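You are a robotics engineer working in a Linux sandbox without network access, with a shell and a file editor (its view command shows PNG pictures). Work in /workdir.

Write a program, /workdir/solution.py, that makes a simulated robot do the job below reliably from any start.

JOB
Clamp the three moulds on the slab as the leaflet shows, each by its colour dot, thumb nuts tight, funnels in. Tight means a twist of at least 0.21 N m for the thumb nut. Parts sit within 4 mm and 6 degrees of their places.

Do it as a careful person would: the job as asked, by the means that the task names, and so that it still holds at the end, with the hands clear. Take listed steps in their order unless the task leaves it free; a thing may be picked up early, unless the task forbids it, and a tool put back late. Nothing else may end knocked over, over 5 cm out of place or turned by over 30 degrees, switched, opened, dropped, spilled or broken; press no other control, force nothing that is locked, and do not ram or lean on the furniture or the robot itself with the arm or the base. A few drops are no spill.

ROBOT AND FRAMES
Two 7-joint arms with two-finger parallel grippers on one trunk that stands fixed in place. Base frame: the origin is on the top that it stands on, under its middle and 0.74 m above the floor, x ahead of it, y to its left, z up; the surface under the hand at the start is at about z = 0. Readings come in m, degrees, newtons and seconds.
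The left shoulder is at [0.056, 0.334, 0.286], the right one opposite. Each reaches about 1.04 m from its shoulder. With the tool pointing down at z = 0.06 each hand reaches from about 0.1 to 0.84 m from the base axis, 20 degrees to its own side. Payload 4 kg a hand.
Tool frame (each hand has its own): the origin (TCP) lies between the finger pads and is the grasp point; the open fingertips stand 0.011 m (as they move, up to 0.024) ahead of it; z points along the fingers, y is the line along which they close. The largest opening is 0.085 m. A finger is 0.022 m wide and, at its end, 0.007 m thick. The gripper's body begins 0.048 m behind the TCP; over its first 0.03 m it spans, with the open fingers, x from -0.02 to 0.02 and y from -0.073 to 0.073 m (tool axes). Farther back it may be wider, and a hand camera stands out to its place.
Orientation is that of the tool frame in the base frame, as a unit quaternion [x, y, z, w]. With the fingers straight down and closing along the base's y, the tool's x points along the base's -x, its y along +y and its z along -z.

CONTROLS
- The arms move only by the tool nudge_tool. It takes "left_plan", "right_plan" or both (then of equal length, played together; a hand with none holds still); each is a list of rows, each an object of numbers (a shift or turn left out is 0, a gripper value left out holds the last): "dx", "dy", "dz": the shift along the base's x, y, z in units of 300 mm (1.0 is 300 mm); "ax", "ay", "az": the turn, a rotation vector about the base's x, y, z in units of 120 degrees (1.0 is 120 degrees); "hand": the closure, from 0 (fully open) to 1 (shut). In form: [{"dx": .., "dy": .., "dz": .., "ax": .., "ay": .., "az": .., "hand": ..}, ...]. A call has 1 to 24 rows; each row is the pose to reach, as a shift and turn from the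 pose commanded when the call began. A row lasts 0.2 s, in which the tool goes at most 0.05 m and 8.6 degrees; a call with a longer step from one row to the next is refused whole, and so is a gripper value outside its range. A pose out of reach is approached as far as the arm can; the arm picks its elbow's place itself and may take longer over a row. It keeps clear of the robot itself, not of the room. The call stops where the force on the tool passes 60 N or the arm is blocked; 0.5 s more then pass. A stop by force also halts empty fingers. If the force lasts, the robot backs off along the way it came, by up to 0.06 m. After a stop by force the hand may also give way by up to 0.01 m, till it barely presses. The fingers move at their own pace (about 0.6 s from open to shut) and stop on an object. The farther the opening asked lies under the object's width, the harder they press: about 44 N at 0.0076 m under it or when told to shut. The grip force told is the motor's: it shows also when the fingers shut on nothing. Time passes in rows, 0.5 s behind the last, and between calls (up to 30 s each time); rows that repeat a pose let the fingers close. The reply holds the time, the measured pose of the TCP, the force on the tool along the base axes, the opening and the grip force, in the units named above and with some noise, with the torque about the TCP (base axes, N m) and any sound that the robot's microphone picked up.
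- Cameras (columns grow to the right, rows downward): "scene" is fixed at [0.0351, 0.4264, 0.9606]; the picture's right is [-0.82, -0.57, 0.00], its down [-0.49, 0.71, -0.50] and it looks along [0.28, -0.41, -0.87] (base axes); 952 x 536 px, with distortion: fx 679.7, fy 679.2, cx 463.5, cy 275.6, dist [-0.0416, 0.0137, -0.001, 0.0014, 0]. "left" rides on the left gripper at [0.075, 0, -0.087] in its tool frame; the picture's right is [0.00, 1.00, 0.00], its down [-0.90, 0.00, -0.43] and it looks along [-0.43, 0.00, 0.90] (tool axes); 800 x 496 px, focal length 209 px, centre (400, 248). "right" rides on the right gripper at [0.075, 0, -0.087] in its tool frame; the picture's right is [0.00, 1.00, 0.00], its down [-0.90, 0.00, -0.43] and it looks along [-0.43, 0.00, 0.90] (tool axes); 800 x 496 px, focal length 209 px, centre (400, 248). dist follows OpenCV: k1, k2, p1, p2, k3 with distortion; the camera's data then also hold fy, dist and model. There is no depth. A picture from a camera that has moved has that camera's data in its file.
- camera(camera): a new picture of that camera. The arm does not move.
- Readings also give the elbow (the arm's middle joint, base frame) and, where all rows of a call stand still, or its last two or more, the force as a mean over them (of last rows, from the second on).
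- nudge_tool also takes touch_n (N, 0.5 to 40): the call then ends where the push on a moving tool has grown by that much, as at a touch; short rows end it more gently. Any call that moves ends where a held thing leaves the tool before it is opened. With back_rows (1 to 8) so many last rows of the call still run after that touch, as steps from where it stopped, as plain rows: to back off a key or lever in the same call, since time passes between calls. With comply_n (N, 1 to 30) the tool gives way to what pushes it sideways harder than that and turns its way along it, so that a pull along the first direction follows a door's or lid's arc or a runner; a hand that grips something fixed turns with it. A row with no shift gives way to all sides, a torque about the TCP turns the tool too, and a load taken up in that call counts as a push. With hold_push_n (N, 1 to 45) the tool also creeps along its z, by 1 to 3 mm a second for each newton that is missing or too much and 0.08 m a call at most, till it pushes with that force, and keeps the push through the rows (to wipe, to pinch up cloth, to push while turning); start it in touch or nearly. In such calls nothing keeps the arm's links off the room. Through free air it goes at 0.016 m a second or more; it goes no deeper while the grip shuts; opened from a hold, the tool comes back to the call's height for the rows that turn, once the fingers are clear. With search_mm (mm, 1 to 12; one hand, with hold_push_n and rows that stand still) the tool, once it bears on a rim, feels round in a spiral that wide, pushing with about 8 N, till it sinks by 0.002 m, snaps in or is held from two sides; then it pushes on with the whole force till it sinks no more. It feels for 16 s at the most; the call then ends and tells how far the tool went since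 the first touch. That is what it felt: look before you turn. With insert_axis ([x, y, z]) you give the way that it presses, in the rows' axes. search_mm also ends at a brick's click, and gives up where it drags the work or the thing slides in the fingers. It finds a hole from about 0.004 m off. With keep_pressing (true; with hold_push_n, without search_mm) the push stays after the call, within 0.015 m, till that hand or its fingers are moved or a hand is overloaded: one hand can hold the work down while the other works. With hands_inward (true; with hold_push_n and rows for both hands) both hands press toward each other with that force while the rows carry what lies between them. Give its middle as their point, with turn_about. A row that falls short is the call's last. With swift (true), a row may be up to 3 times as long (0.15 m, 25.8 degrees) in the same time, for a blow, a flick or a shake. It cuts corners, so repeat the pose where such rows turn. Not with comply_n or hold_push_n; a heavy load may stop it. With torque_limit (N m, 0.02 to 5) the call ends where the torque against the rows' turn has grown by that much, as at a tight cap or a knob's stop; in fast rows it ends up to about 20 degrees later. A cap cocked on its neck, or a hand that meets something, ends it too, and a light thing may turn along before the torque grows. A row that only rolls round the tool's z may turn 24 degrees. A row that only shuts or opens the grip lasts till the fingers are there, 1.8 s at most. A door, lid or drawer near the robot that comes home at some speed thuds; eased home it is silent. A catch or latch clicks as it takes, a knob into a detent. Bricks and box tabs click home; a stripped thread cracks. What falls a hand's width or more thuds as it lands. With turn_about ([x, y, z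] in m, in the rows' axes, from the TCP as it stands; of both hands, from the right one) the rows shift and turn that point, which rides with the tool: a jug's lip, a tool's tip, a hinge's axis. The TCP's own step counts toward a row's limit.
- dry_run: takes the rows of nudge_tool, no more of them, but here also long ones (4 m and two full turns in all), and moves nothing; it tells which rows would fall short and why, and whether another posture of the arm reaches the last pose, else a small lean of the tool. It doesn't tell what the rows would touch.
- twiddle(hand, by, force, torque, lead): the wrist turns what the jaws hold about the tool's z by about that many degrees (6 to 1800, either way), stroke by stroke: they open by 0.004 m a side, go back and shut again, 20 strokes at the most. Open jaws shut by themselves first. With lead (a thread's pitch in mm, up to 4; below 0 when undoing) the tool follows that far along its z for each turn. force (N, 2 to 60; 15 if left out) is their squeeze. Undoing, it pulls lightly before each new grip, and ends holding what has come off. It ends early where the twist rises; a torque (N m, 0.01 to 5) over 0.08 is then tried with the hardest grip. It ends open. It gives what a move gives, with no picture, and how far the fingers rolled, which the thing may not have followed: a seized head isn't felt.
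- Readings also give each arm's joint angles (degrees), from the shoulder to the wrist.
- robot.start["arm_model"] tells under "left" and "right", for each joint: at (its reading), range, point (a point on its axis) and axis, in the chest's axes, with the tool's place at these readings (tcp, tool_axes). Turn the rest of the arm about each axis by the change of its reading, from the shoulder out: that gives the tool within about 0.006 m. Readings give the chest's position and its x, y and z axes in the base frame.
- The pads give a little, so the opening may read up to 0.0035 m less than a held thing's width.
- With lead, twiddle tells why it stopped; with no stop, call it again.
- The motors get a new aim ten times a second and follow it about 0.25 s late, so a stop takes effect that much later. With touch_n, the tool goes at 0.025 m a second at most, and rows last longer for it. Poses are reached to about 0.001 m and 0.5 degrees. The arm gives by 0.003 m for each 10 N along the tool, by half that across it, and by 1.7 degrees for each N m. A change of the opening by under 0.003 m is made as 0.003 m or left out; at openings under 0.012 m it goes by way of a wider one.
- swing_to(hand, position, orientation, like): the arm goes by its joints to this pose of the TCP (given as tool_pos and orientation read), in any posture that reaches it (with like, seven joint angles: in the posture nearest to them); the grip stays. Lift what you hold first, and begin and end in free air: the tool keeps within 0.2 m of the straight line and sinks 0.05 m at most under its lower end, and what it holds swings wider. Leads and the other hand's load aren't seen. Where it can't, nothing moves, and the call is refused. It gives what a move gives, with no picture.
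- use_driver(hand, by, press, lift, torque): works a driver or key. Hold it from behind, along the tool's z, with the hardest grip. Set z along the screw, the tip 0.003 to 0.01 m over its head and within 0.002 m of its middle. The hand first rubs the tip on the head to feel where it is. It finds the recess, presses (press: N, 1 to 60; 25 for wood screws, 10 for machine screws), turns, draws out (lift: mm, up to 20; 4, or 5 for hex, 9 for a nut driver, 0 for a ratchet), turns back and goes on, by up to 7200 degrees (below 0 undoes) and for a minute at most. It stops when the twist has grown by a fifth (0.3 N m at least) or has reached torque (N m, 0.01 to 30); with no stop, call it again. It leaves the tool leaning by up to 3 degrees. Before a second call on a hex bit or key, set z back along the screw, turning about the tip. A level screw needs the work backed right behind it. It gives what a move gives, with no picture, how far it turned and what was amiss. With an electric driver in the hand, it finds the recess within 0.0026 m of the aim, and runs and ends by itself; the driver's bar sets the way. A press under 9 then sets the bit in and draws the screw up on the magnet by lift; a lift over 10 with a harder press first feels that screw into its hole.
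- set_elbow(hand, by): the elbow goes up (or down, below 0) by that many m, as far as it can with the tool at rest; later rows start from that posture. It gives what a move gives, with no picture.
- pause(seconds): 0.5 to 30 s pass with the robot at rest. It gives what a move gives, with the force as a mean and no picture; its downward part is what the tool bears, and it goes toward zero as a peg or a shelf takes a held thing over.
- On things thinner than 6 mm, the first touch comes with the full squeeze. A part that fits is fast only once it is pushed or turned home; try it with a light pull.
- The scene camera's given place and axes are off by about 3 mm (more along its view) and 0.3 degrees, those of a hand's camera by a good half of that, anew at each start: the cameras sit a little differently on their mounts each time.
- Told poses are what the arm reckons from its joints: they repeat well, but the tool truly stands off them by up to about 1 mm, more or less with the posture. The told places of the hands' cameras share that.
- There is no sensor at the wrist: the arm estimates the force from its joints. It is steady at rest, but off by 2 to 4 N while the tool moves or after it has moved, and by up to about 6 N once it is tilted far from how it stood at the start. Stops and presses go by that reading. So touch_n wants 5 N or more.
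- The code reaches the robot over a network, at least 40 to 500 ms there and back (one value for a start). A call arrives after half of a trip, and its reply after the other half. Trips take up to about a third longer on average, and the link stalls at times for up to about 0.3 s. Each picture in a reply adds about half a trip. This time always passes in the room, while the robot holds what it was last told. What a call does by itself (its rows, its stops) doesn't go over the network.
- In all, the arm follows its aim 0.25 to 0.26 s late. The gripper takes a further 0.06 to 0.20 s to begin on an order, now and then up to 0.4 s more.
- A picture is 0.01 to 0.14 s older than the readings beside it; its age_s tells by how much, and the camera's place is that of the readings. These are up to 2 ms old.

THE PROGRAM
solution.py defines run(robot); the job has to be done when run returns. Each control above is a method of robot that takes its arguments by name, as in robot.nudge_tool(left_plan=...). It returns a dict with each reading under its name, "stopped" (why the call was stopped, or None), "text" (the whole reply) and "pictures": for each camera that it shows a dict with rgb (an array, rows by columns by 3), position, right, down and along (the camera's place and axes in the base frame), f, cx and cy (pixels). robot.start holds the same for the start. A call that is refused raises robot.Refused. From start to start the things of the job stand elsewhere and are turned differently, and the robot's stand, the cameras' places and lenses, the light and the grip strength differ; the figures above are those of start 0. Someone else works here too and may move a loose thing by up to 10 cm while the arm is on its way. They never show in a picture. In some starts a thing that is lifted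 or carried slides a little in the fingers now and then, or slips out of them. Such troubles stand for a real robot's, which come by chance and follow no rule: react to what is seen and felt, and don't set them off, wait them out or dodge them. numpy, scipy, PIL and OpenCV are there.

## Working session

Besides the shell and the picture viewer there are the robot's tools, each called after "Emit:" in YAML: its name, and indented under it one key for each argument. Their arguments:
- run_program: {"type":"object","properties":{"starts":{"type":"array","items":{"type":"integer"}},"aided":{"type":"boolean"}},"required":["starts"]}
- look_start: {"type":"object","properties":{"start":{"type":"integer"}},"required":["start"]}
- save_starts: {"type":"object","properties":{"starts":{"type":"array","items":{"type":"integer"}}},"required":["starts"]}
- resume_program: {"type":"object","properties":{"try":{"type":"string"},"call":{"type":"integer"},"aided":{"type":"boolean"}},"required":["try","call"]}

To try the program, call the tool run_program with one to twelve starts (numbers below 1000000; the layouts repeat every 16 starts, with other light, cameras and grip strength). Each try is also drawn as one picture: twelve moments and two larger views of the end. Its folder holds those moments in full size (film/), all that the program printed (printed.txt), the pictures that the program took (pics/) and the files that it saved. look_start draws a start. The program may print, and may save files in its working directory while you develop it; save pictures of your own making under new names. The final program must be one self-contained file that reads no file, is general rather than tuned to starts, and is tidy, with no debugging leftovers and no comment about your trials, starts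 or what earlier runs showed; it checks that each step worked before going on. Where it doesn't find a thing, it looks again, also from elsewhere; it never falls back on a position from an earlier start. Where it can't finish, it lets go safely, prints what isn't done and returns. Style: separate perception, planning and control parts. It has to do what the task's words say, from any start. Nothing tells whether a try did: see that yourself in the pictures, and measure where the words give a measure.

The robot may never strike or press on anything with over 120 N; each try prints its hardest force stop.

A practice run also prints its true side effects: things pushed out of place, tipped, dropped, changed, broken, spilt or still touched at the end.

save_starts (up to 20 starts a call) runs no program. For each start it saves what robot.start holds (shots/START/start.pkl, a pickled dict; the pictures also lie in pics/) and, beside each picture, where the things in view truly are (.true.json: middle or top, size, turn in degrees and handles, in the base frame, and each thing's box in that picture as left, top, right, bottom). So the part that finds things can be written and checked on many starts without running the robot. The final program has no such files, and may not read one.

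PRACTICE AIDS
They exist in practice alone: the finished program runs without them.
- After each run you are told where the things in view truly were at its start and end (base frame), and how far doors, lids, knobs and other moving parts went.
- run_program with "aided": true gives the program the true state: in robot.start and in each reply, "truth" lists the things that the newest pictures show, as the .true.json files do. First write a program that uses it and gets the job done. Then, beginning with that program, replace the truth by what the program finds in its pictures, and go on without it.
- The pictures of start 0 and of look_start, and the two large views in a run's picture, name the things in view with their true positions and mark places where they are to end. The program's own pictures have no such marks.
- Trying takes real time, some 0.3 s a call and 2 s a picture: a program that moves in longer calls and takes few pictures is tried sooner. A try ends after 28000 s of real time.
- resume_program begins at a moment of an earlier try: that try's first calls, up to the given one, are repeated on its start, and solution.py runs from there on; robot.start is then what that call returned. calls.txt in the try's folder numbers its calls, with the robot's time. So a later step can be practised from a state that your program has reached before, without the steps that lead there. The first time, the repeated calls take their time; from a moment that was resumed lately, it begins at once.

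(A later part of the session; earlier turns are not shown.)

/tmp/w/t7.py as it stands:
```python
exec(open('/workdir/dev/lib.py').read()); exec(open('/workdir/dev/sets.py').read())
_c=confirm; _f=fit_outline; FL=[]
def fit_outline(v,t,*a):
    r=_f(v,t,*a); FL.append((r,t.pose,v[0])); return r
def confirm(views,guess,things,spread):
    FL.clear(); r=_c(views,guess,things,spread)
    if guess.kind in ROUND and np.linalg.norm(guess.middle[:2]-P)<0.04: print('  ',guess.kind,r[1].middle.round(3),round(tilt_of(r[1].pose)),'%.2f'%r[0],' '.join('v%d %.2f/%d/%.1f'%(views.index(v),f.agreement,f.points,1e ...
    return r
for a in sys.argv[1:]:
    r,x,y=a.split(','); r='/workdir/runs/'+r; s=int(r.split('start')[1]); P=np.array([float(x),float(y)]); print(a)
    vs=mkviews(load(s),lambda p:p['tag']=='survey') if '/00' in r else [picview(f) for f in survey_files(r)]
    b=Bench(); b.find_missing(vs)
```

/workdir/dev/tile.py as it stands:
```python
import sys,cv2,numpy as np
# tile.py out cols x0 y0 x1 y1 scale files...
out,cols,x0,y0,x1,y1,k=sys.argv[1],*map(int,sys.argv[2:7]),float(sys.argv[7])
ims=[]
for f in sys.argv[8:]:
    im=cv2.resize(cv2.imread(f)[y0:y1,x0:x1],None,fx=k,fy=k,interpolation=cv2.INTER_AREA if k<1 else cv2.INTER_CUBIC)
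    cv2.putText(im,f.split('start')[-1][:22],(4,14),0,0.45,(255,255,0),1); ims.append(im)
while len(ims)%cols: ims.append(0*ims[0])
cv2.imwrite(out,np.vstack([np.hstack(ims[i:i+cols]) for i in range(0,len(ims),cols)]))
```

```bash
cd /workdir; cat src/40_planning.py; cat dev/hooks.py
```

```text
# ============================================================================
# Planning: kinematics, clearance, routes and the choice of grasps
# ============================================================================

SWIVELS = np.array([0, 15, -15, 30, -30, 50, -50, 70, -70])


class Chain:
    """One arm's kinematics; joint angles are in radians, one posture to a row."""

    def __init__(self, model, chest):
        self.reference, self.limits = np.radians(model["at"]), np.radians(model["range"])
        self.points, self.axes = np.array(model["point"]) + chest, unit(model["axis"])
        self.cross = np.array([np.cross(np.eye(3), axis) for axis in self.axes])
        self.tool = pose(np.array(model["tcp"]) + chest, Rotation.from_matrix(np.array(model["tool_axes"]).T).as_matrix())
        points, axes, tool = (value[0] for value in self.forward(np.zeros((1, 7))))
        self.signs, self.upright_tool = np.sign([axes[i, 2 - i % 2] for i in range(7)]), tool[:3, :3]
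        self.shoulder = np.r_[points[0, :2], points[1, 2]]
        self.upper, self.fore, self.hand = np.diff([points[1, 2], points[3, 2], points[5, 2], tool[2, 3]])
        self.column = Solid.rod(self.shoulder * [1, 1, 0], self.shoulder, 0.05)

    def forward(self, joints):
        """Each joint's point and axis, and the tool's pose."""
        change, link = joints - self.reference, np.tile(np.eye(4), (len(joints), 1, 1))
        points, axes = np.empty((2, len(joints), 7, 3))
        for i, cross in enumerate(self.cross):
            rotation = link[:, :3, :3]
            points[:, i], axes[:, i] = rotation @ self.points[i] + link[:, :3, 3], rotation @ self.axes[i]
            sine, cosine = np.sin(change[:, i, None, None]), np.cos(change[:, i, None, None])
            rotation[:] = rotation @ (np.eye(3) + sine * cross + (1 - cosine) * (cross @ cross))
            link[:, :3, 3] = points[:, i] - rotation @ self.points[i]
        return points, axes, link @ self.tool

    def tool_at(self, joints):
        return self.forward(joints[None])[2][0]

    def follow(self, joints, target, rounds=3):
        """The postures after the least joint motion to a pose, and whether each is valid there."""
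        for _ in range(rounds):
            points, axes, tool = self.forward(joints)
            rotation = Rotation.from_matrix(target[:3, :3] @ tool[:, :3, :3].transpose(0, 2, 1)).as_rotvec()
            error = np.hstack([target[:3, 3] - tool[:, :3, 3], rotation])
            rates = np.concatenate([np.cross(axes, tool[:, None, :3, 3] - points), axes], 2)
            normal = rates.transpose(0, 2, 1) @ rates + 1e-5 * np.eye(6)
            joints = joints + (rates @ np.linalg.solve(normal, error[..., None]))[..., 0]
        return joints, (np.abs(error).max(1) < 0.002) & (self.leeway(joints) > 2)

    def leeway(self, joints):
        """Degrees from the nearest joint limit or from the straight wrist and elbow."""
        to_limit = np.minimum(joints - self.limits[:, 0], self.limits[:, 1] - joints).min(-1)
        return np.degrees(np.minimum(to_limit, np.minimum(np.abs(joints[..., 5]) - 0.1, joints[..., 3] - 0.25)))

    def postures(self, target):
        """Postures that reach a pose, from elbow up to elbow well aside, with their swivels."""
        wrist = target[:3, 3] - self.hand * target[:3, 2] - self.shoulder
        reach = np.linalg.norm(wrist)
        if not 0.235 < reach < self.upper + self.fore - 0.004:
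            return np.zeros((0, 7)), np.zeros(0)
        cosine = (self.upper ** 2 + reach ** 2 - self.fore ** 2) / (2 * self.upper * reach)
        aside, swivel = unit(np.cross(Z, wrist)), np.radians(SWIVELS)[:, None]
        outward = np.cos(swivel) * np.cross(wrist / reach, aside) + np.sin(swivel) * aside
        upper = cosine * wrist / reach + np.sqrt(1 - cosine ** 2) * outward
        fore = unit(wrist - self.upper * upper)
        hinge = unit(np.cross(upper, fore))
        shoulder = euler_zyz(np.stack([np.cross(hinge, upper), hinge, upper], 2))
        leaning_back = np.abs(shoulder[:, 2]) > 2.2
        shoulder[leaning_back] = shoulder[leaning_back] * [1, -1, 1] - np.pi * np.sign(shoulder[leaning_back]) * [1, 0, 1]
        hand = euler_zyz(np.stack([np.cross(hinge, fore), hinge, fore], 1) @ target[:3, :3] @ self.upright_tool.T)
        joints = np.column_stack([shoulder, np.arccos((upper * fore).sum(1)), hand]) * self.signs
        joints, valid = self.follow(joints, target, 5)
        return joints[valid], SWIVELS[valid]

    def blockers(self, joints):
        """Generous solids about the column, the upper arm, the forearm and the hand."""
        points, _, tool = (value[0] for value in self.forward(joints[None]))
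        return [Solid.rod(self.shoulder * [1, 1, 0], self.shoulder + 0.06 * Z, 0.056), Solid.rod(points[1], points[3], 0.065),
                Solid.rod(points[3], points[5], 0.06), Solid.rod(points[5], apply(tool, 0.03 * Z), 0.1)]

    def balls(self, joints, tool_balls):
        """Centres and radii of balls that cover the arm, then of those that ride on the tool."""
        points, axes, tool = self.forward(joints)
        centres = [points[:, i] + reach * axes[:, i] for i in (1, 3, 5) for reach in (-0.025, 0.025)]
        centres += [points[:, i] + share * (points[:, i + 2] - points[:, i]) for i, count in ((1, 8), (3, 7))
                    for share in np.arange(1, count) / count]
        radii = [0.056] * 4 + [0.046] * 2 + [0.053] * 7 + [0.047] * 6
        riding = tool_balls[:, :3] @ tool[:, :3, :3].transpose(0, 2, 1) + tool[:, None, :3, 3]
        return np.concatenate([np.stack(centres, 1), riding], 1), np.r_[radii, tool_balls[:, 3]]


ARM_BALLS = 19
SHOULDER_BALLS = [0, 1, 6]  # the arm's balls that hardly move
FAR_BALLS = np.r_[4:6, 16:ARM_BALLS]  # the arm's balls that can meet its own column


def euler_zyz(rotations):
    return np.column_stack([np.arctan2(rotations[:, 1, 2], rotations[:, 0, 2]),
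                            np.arccos(np.clip(rotations[:, 2, 2], -1, 1)),
                            np.arctan2(rotations[:, 2, 1], -rotations[:, 2, 0])])


def load_balls(kind, in_tool):
    """Small balls along the edges of a held part, in the tool frame."""
    points = SHAPES[kind].edges[::4, :3]
    return np.column_stack([apply(in_tool, points), np.full(len(points), 0.001)])


class Space:
    """What one arm has to keep clear of."""

    def __init__(self, chain, things, clutter, other_chain, other_joints):
        self.chain, self.clutter = chain, clutter
        self.solids = [solid for thing in things for solid in thing.solids()]
        self.centres = np.array([solid.place[:3, 3] for solid in self.solids]).reshape(-1, 3)
        self.extents = np.array([np.linalg.norm(solid.half) for solid in self.solids])
        self.body = TRUNK + [other_chain.column]
        centres, radii = other_chain.balls(other_joints[None], hand_balls(FULL_OPENING))
        self.other = np.column_stack([centres[0], radii])[radii > 0.012]

    def room(self, joints, tool_balls):
        """For each posture, the least free distance; the arm and the robot's body count with margins."""
        centres, radii = self.chain.balls(joints, tool_balls)
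        padded = radii + np.where(np.arange(len(radii)) < ARM_BALLS, 0.012, np.where(radii > 0.02, 0.005, 0))
        gaps = np.minimum(centres[..., 2], self.clutter.gap(centres) if self.clutter else 1)
        gaps[:, SHOULDER_BALLS] = 1
        gaps = np.minimum(gaps, np.minimum(centres[..., 0] + 0.35, 0.92 - np.abs(centres[..., 1])))
        low = (centres[..., 2] - padded).min(0) < 0.32
        if low.any() and self.solids:
            points = centres[:, low]
            outside = np.maximum(points.min((0, 1)) - self.centres, self.centres - points.max((0, 1))).max(1)
            for index in np.flatnonzero(outside < self.extents + 0.1):
                gaps[:, low] = np.minimum(gaps[:, low], self.solids[index].gap(points))
        body = np.min([solid.gap(centres) for solid in self.body], 0)
        far = np.r_[FAR_BALLS, ARM_BALLS:len(radii)]
        body[:, far] = np.minimum(body[:, far], self.chain.column.gap(centres[:, far]))
        big = radii > 0.012
        apart = np.linalg.norm(centres[:, big, None] - self.other[:, :3], axis=3) - self.other[:, 3]
        body[:, big] = np.minimum(body[:, big], apart.min(2) - 0.02)
        return np.minimum(gaps - padded, body - radii - np.where(big, 0.008, 0.006)).min(1)

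    def glide(self, joints, start, end, tool_balls):
        """The postures after a straight move of the tool, and the room on the way (-1 if it fails)."""
        offset, rotation = difference(start, end)
        steps = int(max(np.linalg.norm(offset) / 0.015, np.linalg.norm(rotation) / 5)) + 1
        way, valid = [joints], np.ones(len(joints), bool)
        for step in range(1, steps + 1):
            joints, reached = self.chain.follow(joints, between(start, end, step / steps))
            way.append(joints)
            valid &= reached
        room = self.room(np.concatenate(way), tool_balls).reshape(steps + 1, -1).min(0)
        return joints, np.where(valid, room, -1.0)

    def can_swing(self, start, end, tool_balls, margin):
        """Whether the joints can go straight from one posture to another."""
        steps = int(np.abs((end - start) * [1, 1, 1, 1, 0.6, 0.6, 0.4]).max() / 0.035) + 3
        way = np.linspace(start, end, steps)
        tools = self.chain.forward(way)[2]
        if (tools[:, 2, 2] > max(tools[0, 2, 2], tools[-1, 2, 2], -0.8) + 0.15).any():
            return False
        needed = np.minimum(margin, self.room(way[[0, -1]], tool_balls) - 0.003)
        eased = np.array([np.linalg.norm(tools[:, :3, 3] - tools[i, :3, 3], axis=1) for i in (0, -1)])
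        needed = np.minimum(margin, (needed[:, None] + 0.25 * eased).min(0))
        return all((self.room(way[i::4], tool_balls) > needed[i::4]).all() for i in range(min(4, steps)))

    def route(self, start, end, tool_balls):
        """Postures to swing through, ending with the given one, or None; a roomy route is tried first."""
        if self.can_swing(start, end, tool_balls, 0.022):
            return [end]
        stops = self.raised([start, (start + end) / 2, end])
        if route := self.connect(start, end, stops, tool_balls, 0.022):
            return route
        scatter = np.random.default_rng(0).normal(0, 0.12, (60, 7)) * np.linspace(0.5, 3, 60)[:, None]
        extra = np.vstack([start + scatter[::2], end + scatter[1::2]])
        extra = extra[(self.chain.leeway(extra) > 5) & (self.chain.forward(extra)[2][:, 2, 2] < -0.5)]
        return self.connect(start, end, stops + list(extra), tool_balls, 0.007)

    def connect(self, start, end, stops, tool_balls, margin):
        """The shortest chain of free swings by way of some stops."""
        nodes = [start] + [stop for stop in stops if self.room(stop[None], tool_balls)[0] > margin] + [end]
        lengths, links = np.abs(np.array(nodes)[:, None] - np.array(nodes)).max(2) + 0.25, {}
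        for _ in range(200):
            before = shortest_path(lengths, directed=False, indices=0, return_predecessors=True)[1]
            path = [len(nodes) - 1]
            while before[path[0]] >= 0:
                path.insert(0, before[path[0]])
            if len(path) == 1:
                return None
            for pair in zip(path, path[1:]):
                if pair not in links:
                    links[pair] = self.can_swing(nodes[pair[0]], nodes[pair[1]], tool_balls, margin)
                if not links[pair]:
                    lengths[pair] = lengths[pair[::-1]] = 0
                    break
            else:
                return [nodes[index] for index in path[1:]]
        return None

    def raised(self, postures):
        """Possible stops on a route: above the given postures, and drawn to a handy reach."""
        stops = []
        for joints in postures:
            tool = self.chain.tool_at(joints)
            outward = (tool[:3, 3] - self.chain.shoulder) * [1, 1, 0]
            for rise, reach in itertools.product((0.04, 0.1, 0.2, 0.32), (None, 0.3, 0.48)):
                target = shift(z=rise) @ tool
                if reach is not None:
                    target = inverse(along(-tool[:3, 2])) @ pose(rotation=tool[:3, :3])
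                    target[:3, 3] = tool[:3, 3] + unit(outward) * reach - outward + rise * Z
                moved = joints[None]
                for share in (0.25, 0.5, 0.75, 1):
                    moved, valid = self.chain.follow(moved, between(tool, target, share))
                if valid[0]:
                    stops.append(moved[0])
        return stops

    def stances(self, target, tool_balls, way=np.zeros(3), load=None):
        """The postures, a way back from a pose, from which the tool can go straight to it, with their costs."""
        joints, swivels = self.chain.postures(target)
        if len(joints):
            valid = self.room(joints, tool_balls) > 0
            joints, swivels = joints[valid], swivels[valid]
        if not len(joints):
            return joints, np.zeros(0)
        back, room = self.glide(joints, target, pose(way) @ target, tool_balls)
        for share in () if load is None else (0.5, 0.75, 1):
            room = np.minimum(room, self.room(joints + share * (back - joints), load))
        spare = np.minimum(self.room(joints + 0.25 * (back - joints), tool_balls), self.room(back, tool_balls))
        leeway = np.minimum(self.chain.leeway(joints), self.chain.leeway(back))
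        costs = np.abs(swivels) / 60 + np.maximum(0, 15 - leeway) / 6 + np.maximum(0, 0.012 - spare) / 0.006
        return back[room > 0], costs[room > 0]



import pickle as _pickle
_log=open('log.txt','w'); _state={'clock':0,'n':0,'calls':0}
def LOG(*a): print('%4.0f #%d'%(_state['clock'],_state['calls']),*a,file=_log,flush=True)
def D(o,r): return 'd[%s] r[%s]'%(' '.join('%.1f'%v for v in np.array(o)*1e3),' '.join('%.1f'%v for v in r))
def P6(T): return D(*difference(np.eye(4),T))
def DRAW(view,things,tag):
    _state['n']+=1; k=2
    im=cv2.resize((255*(view.image/255).clip(0,1)**0.75).astype(np.uint8)[:,:,::-1],None,fx=k,fy=k,interpolation=cv2.INTER_CUBIC)
    for t in things:
        rows=t.shape.outline(apply(inverse(t.pose),view.eye)); P=apply(t.pose,rows[:,:3])
        ok=view.shows(P,solids_of(things,t))
        for u in view.project(P[ok]): cv2.circle(im,tuple(np.round(((u+.5)*k-.5)*4).astype(int).tolist()),4,(0,0,255),-1,shift=2)
    cv2.imwrite('o%03d_%s.jpg'%(_state['n'],tag),im[:800,250:1350])
    _pickle.dump(dict(image=view.rgb,f=view.focal,place=view.place,tool=view.tool,blockers=[(s.place,s.half,s.is_round) for s in view.blockers],things=[(t.kind,t.pose,t.colour,t.fitted) for t in things],call=_state['calls']),open('o%03d.pkl'%_state['n'],'wb'))
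    LOG('  pic o%03d'%_state['n'])
_vinit=View.__init__
def _vi(self,picture,*a): _vinit(self,picture,*a); self.rgb=cv2.imencode('.png',picture['rgb'])[1]
View.__init__=_vi
_call=Link.call
def _c(self,control,**a):
    r=_call(self,control,**a); _state['clock']=self.readings['clock']; _state['calls']+=1
    if r.get('stopped'): LOG('  stopped',control,r['stopped'])
    for w in ('leant','heard','sound','out of reach'):
        if w in r['text'] and control!='dry_run': i=r['text'].index(w); LOG('  TEXT',r['text'][max(0,i-60):i+100].replace('\n',' '))
    return r
Link.call=_c
import traceback as _tb
_work=work_on
def work_on(*a):
    try: return _work(*a)
    except (ValueError,IndexError,TypeError,AttributeError,NameError,KeyError,cv2.error) as e:
        LOG('BUG',_tb.format_exc()); raise Trouble('bug %r'%e)
def DUMP(f,tag):
    _state['n']+=1; c=f.bench.clutter
    _pickle.dump(dict(things=[(t.kind,t.pose,t.colour,t.fitted) for t in f.bench.things],heights=c and c.heights,table=c and c.table,joints={s:a.joints for s,a in f.arms.items()},openings={s:a.opening for s,a in f.arms.items()},
        parks=f.parks,held=f.held and f.bench.things.index(f.held) if f.held in f.bench.things else None,in_hand=f.in_hand,dots=f.bench.dots,model=f.arms['left'].link.robot.start.get('arm_model'),chest=f.arms['left'].link.robot.start['chest position'],tag=tag),open('s%03d.pkl'%_state['n'],'wb'))
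    LOG('  state s%03d'%_state['n'],tag if isinstance(tag,str) else tag[0])
_travel=Scout.travel
def _t(self,arm,joints):
    try: return _travel(self,arm,joints)
    except Trouble as e: DUMP(self,(str(e)[:40],arm.side,joints,_state.get('swing'))); raise
Scout.travel=_t
_plan=Fitter.plan
def _p(self,things,seat):
    try: return _plan(self,things,seat)
    except Trouble as e: DUMP(self,str(e)); raise
Fitter.plan=_p
_c2=Link.call
def _c3(self,control,**a):
    if control=='swing_to': _state['swing']=(self.readings[a['hand']+'_joint angles'],a)
    return _c2(self,control,**a)
Link.call=_c3
```

View /workdir/runs/021_start245/film.png

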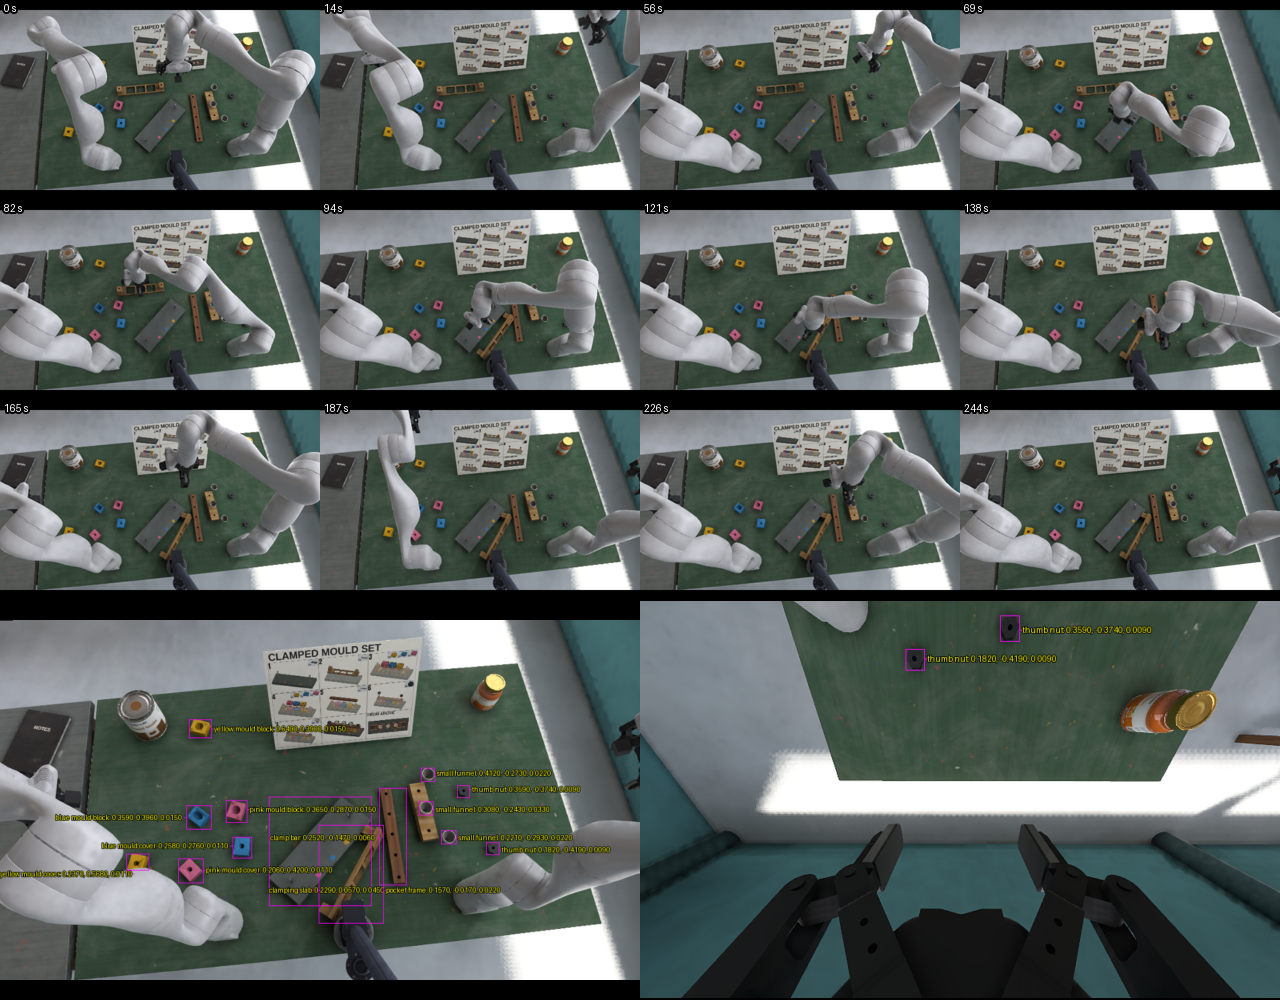

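```bash
cd /workdir; python3 dev/tile.py /tmp/a.png 2 200 100 900 700 0.8 runs/021_start245/o004_search.jpg runs/021_start245/o005_search.jpg runs/021_start245/o006_search.jpg runs/021_start234/o004_aim.jpg; cat runs/021_start234/calls.txt | sed -n 48,66p | cut -c1-250; ls runs/021_start234/pics | head -30; cat /tmp/t10.py | head -60
```

```text
48 96.9 s camera
49 97.9 s nudge_tool
50 98.7 s nudge_tool
51 99.5 s nudge_tool
52 101.0 s nudge_tool
53 105.4 s nudge_tool
54 106.1 s nudge_tool
55 107.3 s nudge_tool
56 111.5 s nudge_tool
57 113.1 s pause
58 115.7 s nudge_tool
59 116.7 s nudge_tool
60 118.3 s nudge_tool
61 118.3 s camera
62 122.0 s swing_to
63 122.0 s camera
64 131.4 s swing_to
65 131.5 s camera
66 141.3 s swing_to
000_left.json
000_left.png
000_right.json
000_right.png
000_scene.json
000_scene.png
005_right.json
005_right.png
007_right.json
007_right.png
010_right.json
010_right.png
012_right.json
012_right.png
015_left.json
015_left.png
017_left.json
017_left.png
020_left.json
020_left.png
022_left.json
022_left.png
026_right.json
026_right.png
029_right.json
029_right.png
031_right.json
031_right.png
035_right.json
035_right.png
exec(open('/tmp/t7.py').read().split('for s in map')[0])
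rng=np.random.default_rng(int(sys.argv[1])); s=(166,172)[int(sys.argv[1])]
for kind,ri in (('cover',1),('cover',2),('cover',3),('block',1),('block',3),('nut',1),('nut',2),('funnel',2),('funnel',3),('bar',1)):
    b,ch,parks=bench_of(s)
    for t,seat in steps(b):
        if t.kind==kind and seat.anchor.kind!='holder': break
        t.pose=seat.pose(seat.places[0])
    t.pose=pose(t.middle*[1,1,0])@turn(Z,yaw_of(t.pose) if kind=='bar' else rng.uniform(0,360))@resting(kind,RESTS[kind][ri]@turn(Z,rng.uniform(0,360)*(kind in ROUND))); out=[]
    for k in range(5):
        t0=time.time(); P=Planner(b,ch,parks,dict(parks),t); tr=P.direct(seat) or P.relay(seat)
        if tr is None: out.append('FAIL'); break
        t.pose=tr.seat.pose(tr.place)
        out.append('%s c%.1f l%d/%d ->t%.0f %.0fs'%(tr.side[0],tr.cost,angle(tr.pick.tool[:3,2],-Z)+.5,angle(tr.put.tool[:3,2],-Z)+.5,tilt_of(t.pose),time.time()-t0))
        if tr.seat is seat: break
        if kind=='bar': t.pose=pose(t.middle*[1,1,0])@turn(Z,yaw_of(t.pose))
    print(s,kind,ri,'; '.join(out),flush=True)
```

View /tmp/a.png

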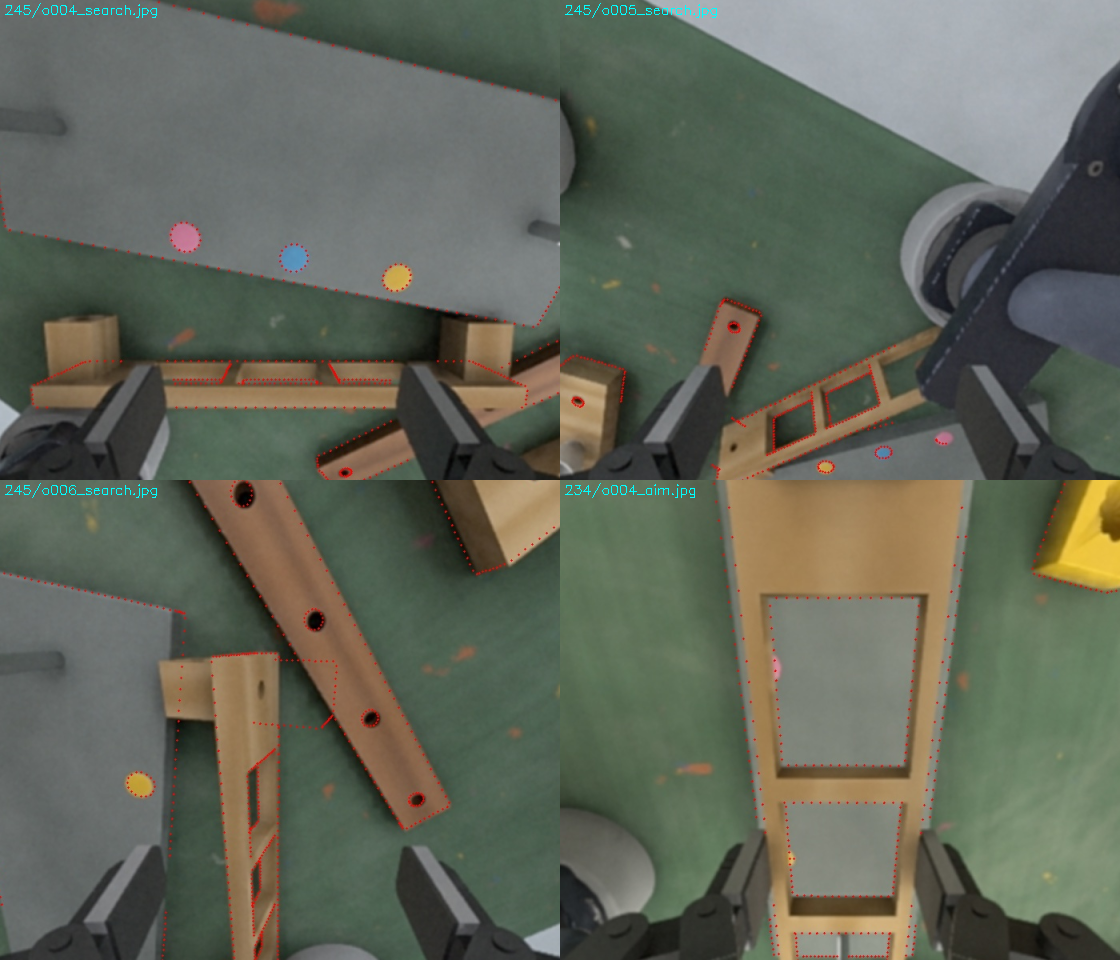

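```bash
cd /workdir; cat /tmp/t7.py; cat dev/lib.py | head -60; cat dev/sets.py | head -40; cat /tmp/d3.py; cat /tmp/w/c2.py
```

```text
exec(open('/workdir/dev/lib.py').read())
import os
def bench_of(s):
    d=load(s); fn=f'/tmp/bench{s}.pkl'
    if os.path.exists(fn): b=pickle.load(open(fn,'rb'))
    else:
        vs=mkviews(d,lambda p:p['tag']=='survey'); b=Bench(); b.find_missing(vs); b.map_clutter(vs); pickle.dump(b,open(fn,'wb'))
    ch={k:Chain(d['model'][k],np.array(d['chest'])) for k in('left','right')}
    r=[p for p in d['shots'] if p['tag']=='survey'][-1]['read']; parks={k:np.radians(r[k+'_joint angles']) for k in ch}
    return b,ch,parks
def steps(b):
    slab=b.one('slab'); fr=b.one('frame'); bar=b.one('bar')
    yield fr,Seat(slab,turns_of(shift(z=FRAME_FOOT),2),0.07)
    for c,x in zip(b.dots,STATIONS): yield b.one('block',c),Seat(slab,turns_of(shift(x,0,FRAME_FOOT),2),0.012,0.012)
    for c in b.dots: yield b.one('cover',c),Seat(b.one('block',c),turns_of(shift(z=BLOCK),2),0.006)
    h=b.one('holder')
    for f in b.all('funnel'):
        if bar.solids()[0].gap(apply(f.pose,f.shape.edges[:,:3])*[1,1,0]+0.005*Z).min()<0.004:
            free=[x for x in STATIONS if all(np.linalg.norm((o.middle-apply(h.pose,(x,0,0)))[:2])>0.04 for o in b.all('funnel') if o is not f)]
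            yield f,Seat(h,[p for x in free for p in turns_of(shift(x,0,HOLDER-SPOUT),12)],0.016)
    yield bar,Seat(slab,turns_of(shift(z=FRAME_FOOT+POST),2),0.024)
    for n,x in zip(b.all('nut'),(-STUD_X,STUD_X)): yield n,Seat(slab,turns_of(shift(x,0,BAR_TOP),12),0.012)
    for f,x in zip(b.all('funnel'),STATIONS): yield f,Seat(bar,turns_of(shift(x,0,BAR-SPOUT),12),0.016)
for s in map(int,sys.argv[1:]):
    b,ch,parks=bench_of(s); post=dict(parks); out=[]
    for t,seat in steps(b):
        for k in range(3):
            t0=time.time(); P=Planner(b,ch,parks,post,t); tr=P.direct(seat); rel=False
            if tr is None: tr=P.relay(seat); rel=True
            if tr is None: out.append(f'**{t.name} FAIL {t.middle[:2].round(2)}**'); t.pose=seat.pose(seat.places[0]); break
            out.append('%s%s %s c%.1f l%d/%d %.0fs'%('RELAY ' if rel else '',t.name[:1]+t.kind[:3],tr.side[0],tr.cost,angle(tr.pick.tool[:3,2],-Z)+.5,angle(tr.put.tool[:3,2],-Z)+.5,time.time()-t0))
            t.pose=tr.seat.pose(tr.place); post=dict(parks); post[tr.side]=tr.put.joints
            if not rel: break
    print(s,'; '.join(out),flush=True)
import sys, glob, pickle, time; sys.path.insert(0,'/workdir/dev')
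for _f in sorted(glob.glob('/workdir/src/*.py')): exec(compile(open(_f).read(),_f,'exec'))
from data import load
LOG=DRAW=lambda *a:None
def D(o,r): return 'd[%s] r[%s]'%(' '.join('%.1f'%v for v in np.array(o)*1e3),' '.join('%.1f'%v for v in r))
def P6(T): return D(*difference(np.eye(4),T))
_run=run
exec(open('/workdir/dev/collect.py').read().split('def run')[0])
def mkview(p,mount=np.eye(4)):
    side=p['cam']; r=p['read']
    tool=pose(r[side+'_tool_pos'],Rotation.from_quat(r[side+'_orientation']).as_matrix())
    place=pose(p['position'],Rotation.from_matrix(np.column_stack([p['right'],p['down'],p['along']])).as_matrix())
    return View(p,place@mount,tool,[s.moved(tool) for s in hand_solids(r[side+'_finger_gap'])]+TRUNK)
def draw(view,things,scale=2,solids=()):
    im=cv2.resize((255*(view.image/255).clip(0,1)**0.75).astype(np.uint8)[:,:,::-1],None,fx=scale,fy=scale,interpolation=cv2.INTER_CUBIC)
    for t in things:
        rows=t.shape.outline(apply(inverse(t.pose),view.eye)); P=apply(t.pose,rows[:,:3])
        ok=view.shows(P,[s for o in things if o is not t for s in o.solids()]+list(solids))
        for u in view.project(P[ok]): cv2.circle(im,tuple(np.round(((u+.5)*scale-.5)*4).astype(int)),4,(0,0,255),-1,shift=2)
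    return im
WANTED=[(k,'') for k in('slab','frame','bar','holder','nut','nut','funnel','funnel','funnel')]+[(k,c) for k in('block','cover') for c in COLOURS]
def mkviews(d,sel):
    ch={s:Chain(d['model'][s],np.array(d['chest'])) for s in('left','right')}; out=[]
    for p in d['shots']:
        if p['cam']=='scene' or not sel(p): continue
        v=mkview(p); v.blockers=v.blockers[:-5]+[Solid(s.place,s.half+0.006,s.is_round) for s in TRUNK]
        for s,c in ch.items():
            pts,_,tool=c.forward(np.radians(p['read'][s+'_joint angles'])[None]); pts=pts[0]
            v.blockers+=[Solid.rod(c.shoulder*[1,1,0],c.shoulder+0.06*Z,0.058),Solid.rod(pts[1],pts[3],0.065),Solid.rod(pts[3],pts[5],0.06)]
            if s!=p['cam']: v.blockers.append(Solid.rod(pts[5],apply(tool[0],0.03*Z),0.1))
        out.append(v)
    return out
def loadpic(f):
    d=pickle.load(open(f,'rb')); rgb=cv2.imdecode(d['image'],1)
    v=View(dict(rgb=rgb,f=d.get('f',209.),cx=400,cy=248),d['place'],d['tool'],[Solid(*b) for b in d['blockers']]); v.raw=rgb
    return v,[Thing(*t) for t in d['things']]
import json,os,re
def layout_truth(s):
    th={}
    for k in [s%16]+[k for k in range(300,360) if k%16==s%16]:
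        for c in('scene','left','right'):
            for t in json.load(open(f'/workdir/shots/{k}/pics/000_{c}.true.json'))['things']:
                if not any(n==t['name'] and np.hypot(p[0]-t['centre'][0],p[1]-t['centre'][1])<0.02 for n,p in th): th[(t['name'],tuple(t['centre']))]=t
    return list(th.values())
def picview(f):
    j=json.load(open(f[:-4]+'.json')); j['rgb']=cv2.imread(f)[:,:,::-1].copy()
    place=pose(j['position'],Rotation.from_matrix(np.column_stack([j['right'],j['down'],j['along']])).as_matrix()); tool=place@inverse(CAMERA_MOUNT)
    bl=[s.moved(tool) for s in hand_solids(FULL_OPENING)]+[Solid(s.place,s.half+0.004,s.is_round) for s in TRUNK]
    bl+=[Solid.rod((0.056,y,0),(0.056,y,0.36),0.075) for y in(-0.334,0.334)]
    v=View(j,place,tool,bl); v.raw=j['rgb']; v.file=f; return v
def survey_files(run):
    return sorted(f for f in glob.glob(run+'/pics/*.png') if 'scene' not in f and '/000_' not in f)[:8]
SURVEYS=[r for r in sorted(glob.glob('/workdir/runs/0*_start*')) if int(r.split('/')[-1][:3]) in (7,8,13,14,15)]
import sys
__name__='x'
exec(open('/tmp/d1.py').read())
part=int(sys.argv[1]); only=sys.argv[2:]
for n,d in enumerate(drops()):
    key='%s.%d'%(d['run'],d['i'])
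    if n%2!=part or (only and key not in only and d['kind'] not in only): continue
    V=views_of(d); t0=time.time()
    # earlier dropped parts are not in the known list: add them as rough obstacles
    known=list(d['known'])
    T=d['truth']; T=T['things'] if isinstance(T,dict) else T
    for t in T:
        k=t['name'].split()[-1]; c=t['name'].split()[0] if k in SOFT else ''
        if k in SHAPES and t is not d['true'] and not any(o.kind==k and np.linalg.norm(o.middle[:2]-t['centre'][:2])<0.015 for o in known):
            known.append(Thing(k,pose(t['centre'])@turn(Z,t['yaw'])@turn(Y,t['tilt'] if k in ROUND else 0)@shift(z=-SHAPES[k].size[2]/2),c))
    F=FallenFinder(V,[span(0.6,m) for m in d['place'][:2]],known,d['kind'],d['colour']); G=F.guesses(); F.results=G; r=G[0][1] if G and G[0][0] else None; t=d['true']
    if r is None: print(key,d['kind'],'NONE t%d'%t['tilt'],[round(m,2) for m,_ in F.results]); continue
    mid=apply(r.pose,t['size'][2]/2*Z); e=np.linalg.norm(mid-t['centre'])*1e3; te=tilt_of(r.pose)-t['tilt']
    if d['kind']=='bar' and t['tilt']>100: te=180-t['tilt']-tilt_of(r.pose)
    print(key,d['kind'],'t%d'%t['tilt'],'err %.0f %.0f'%(e,te),'BAD' if e>5 or abs(te)>10 else '','%.0fs'%(time.time()-t0),sorted([round(float(m),2) for m,_ in F.results if m],reverse=True)[:3])
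exec(open('/workdir/dev/lib.py').read()); exec(open('/workdir/dev/sets.py').read())
run='/workdir/runs/018_start219'
_,things=loadpic(run+'/o055.pkl')
calls=[l.split() for l in open(run+'/calls.txt')]; cams=[int(c[0]) for c in calls if c[-1]=='camera']
pics=sorted(f for f in glob.glob(run+'/pics/*.png') if '/000_' not in f)
for lo,hi,area in((418,425,area_about([0.369,0.08],0.32)),(432,449,WORK_AREA),(450,465,WORK_AREA),(466,484,WORK_AREA)):
    views=[picview(pics[i]) for i,c in enumerate(cams) if lo<=c<=hi]
    F=FallenFinder(views,area,things,'nut','')
    print(len(views),[s[:3,3].round(3) for s in F.spots()])
    print([(round(m,2),t.middle.round(3),round(tilt_of(t.pose))) for m,t in F.guesses()])
    if lo==418:
        out=[]
        for v,s in zip(views,F.signs):
            u=v.project(np.array([0.364,0.093,0.09])).astype(int); sl=np.s_[max(u[1]-60,0):max(u[1]-60,0)+120,u[0]-60:u[0]+60]
            out.append(cv2.resize(np.vstack([np.uint8(v.image[sl][...,::-1]),np.dstack([np.uint8((s[sl]+1)*127)]*3)]),None,fx=3,fy=3))
        cv2.imwrite('/tmp/a.png',np.hstack(out))
vs=[loadpic('/workdir/runs/018_start217/o%03d.pkl'%i) for i in (57,58,59)]
hint=[t for t in loadpic('/workdir/runs/018_start217/o055.pkl')[1] if t.kind=='funnel' and abs(t.middle[0]-0.295)<0.01][0]
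F=FallenFinder([v for v,_ in vs],area_about([0.295,-0.281],0.088),vs[0][1][:-1],'funnel','')
print([(round(m,2),t.middle.round(3),round(tilt_of(t.pose))) for m,t in F.guesses(hint.pose)])
```

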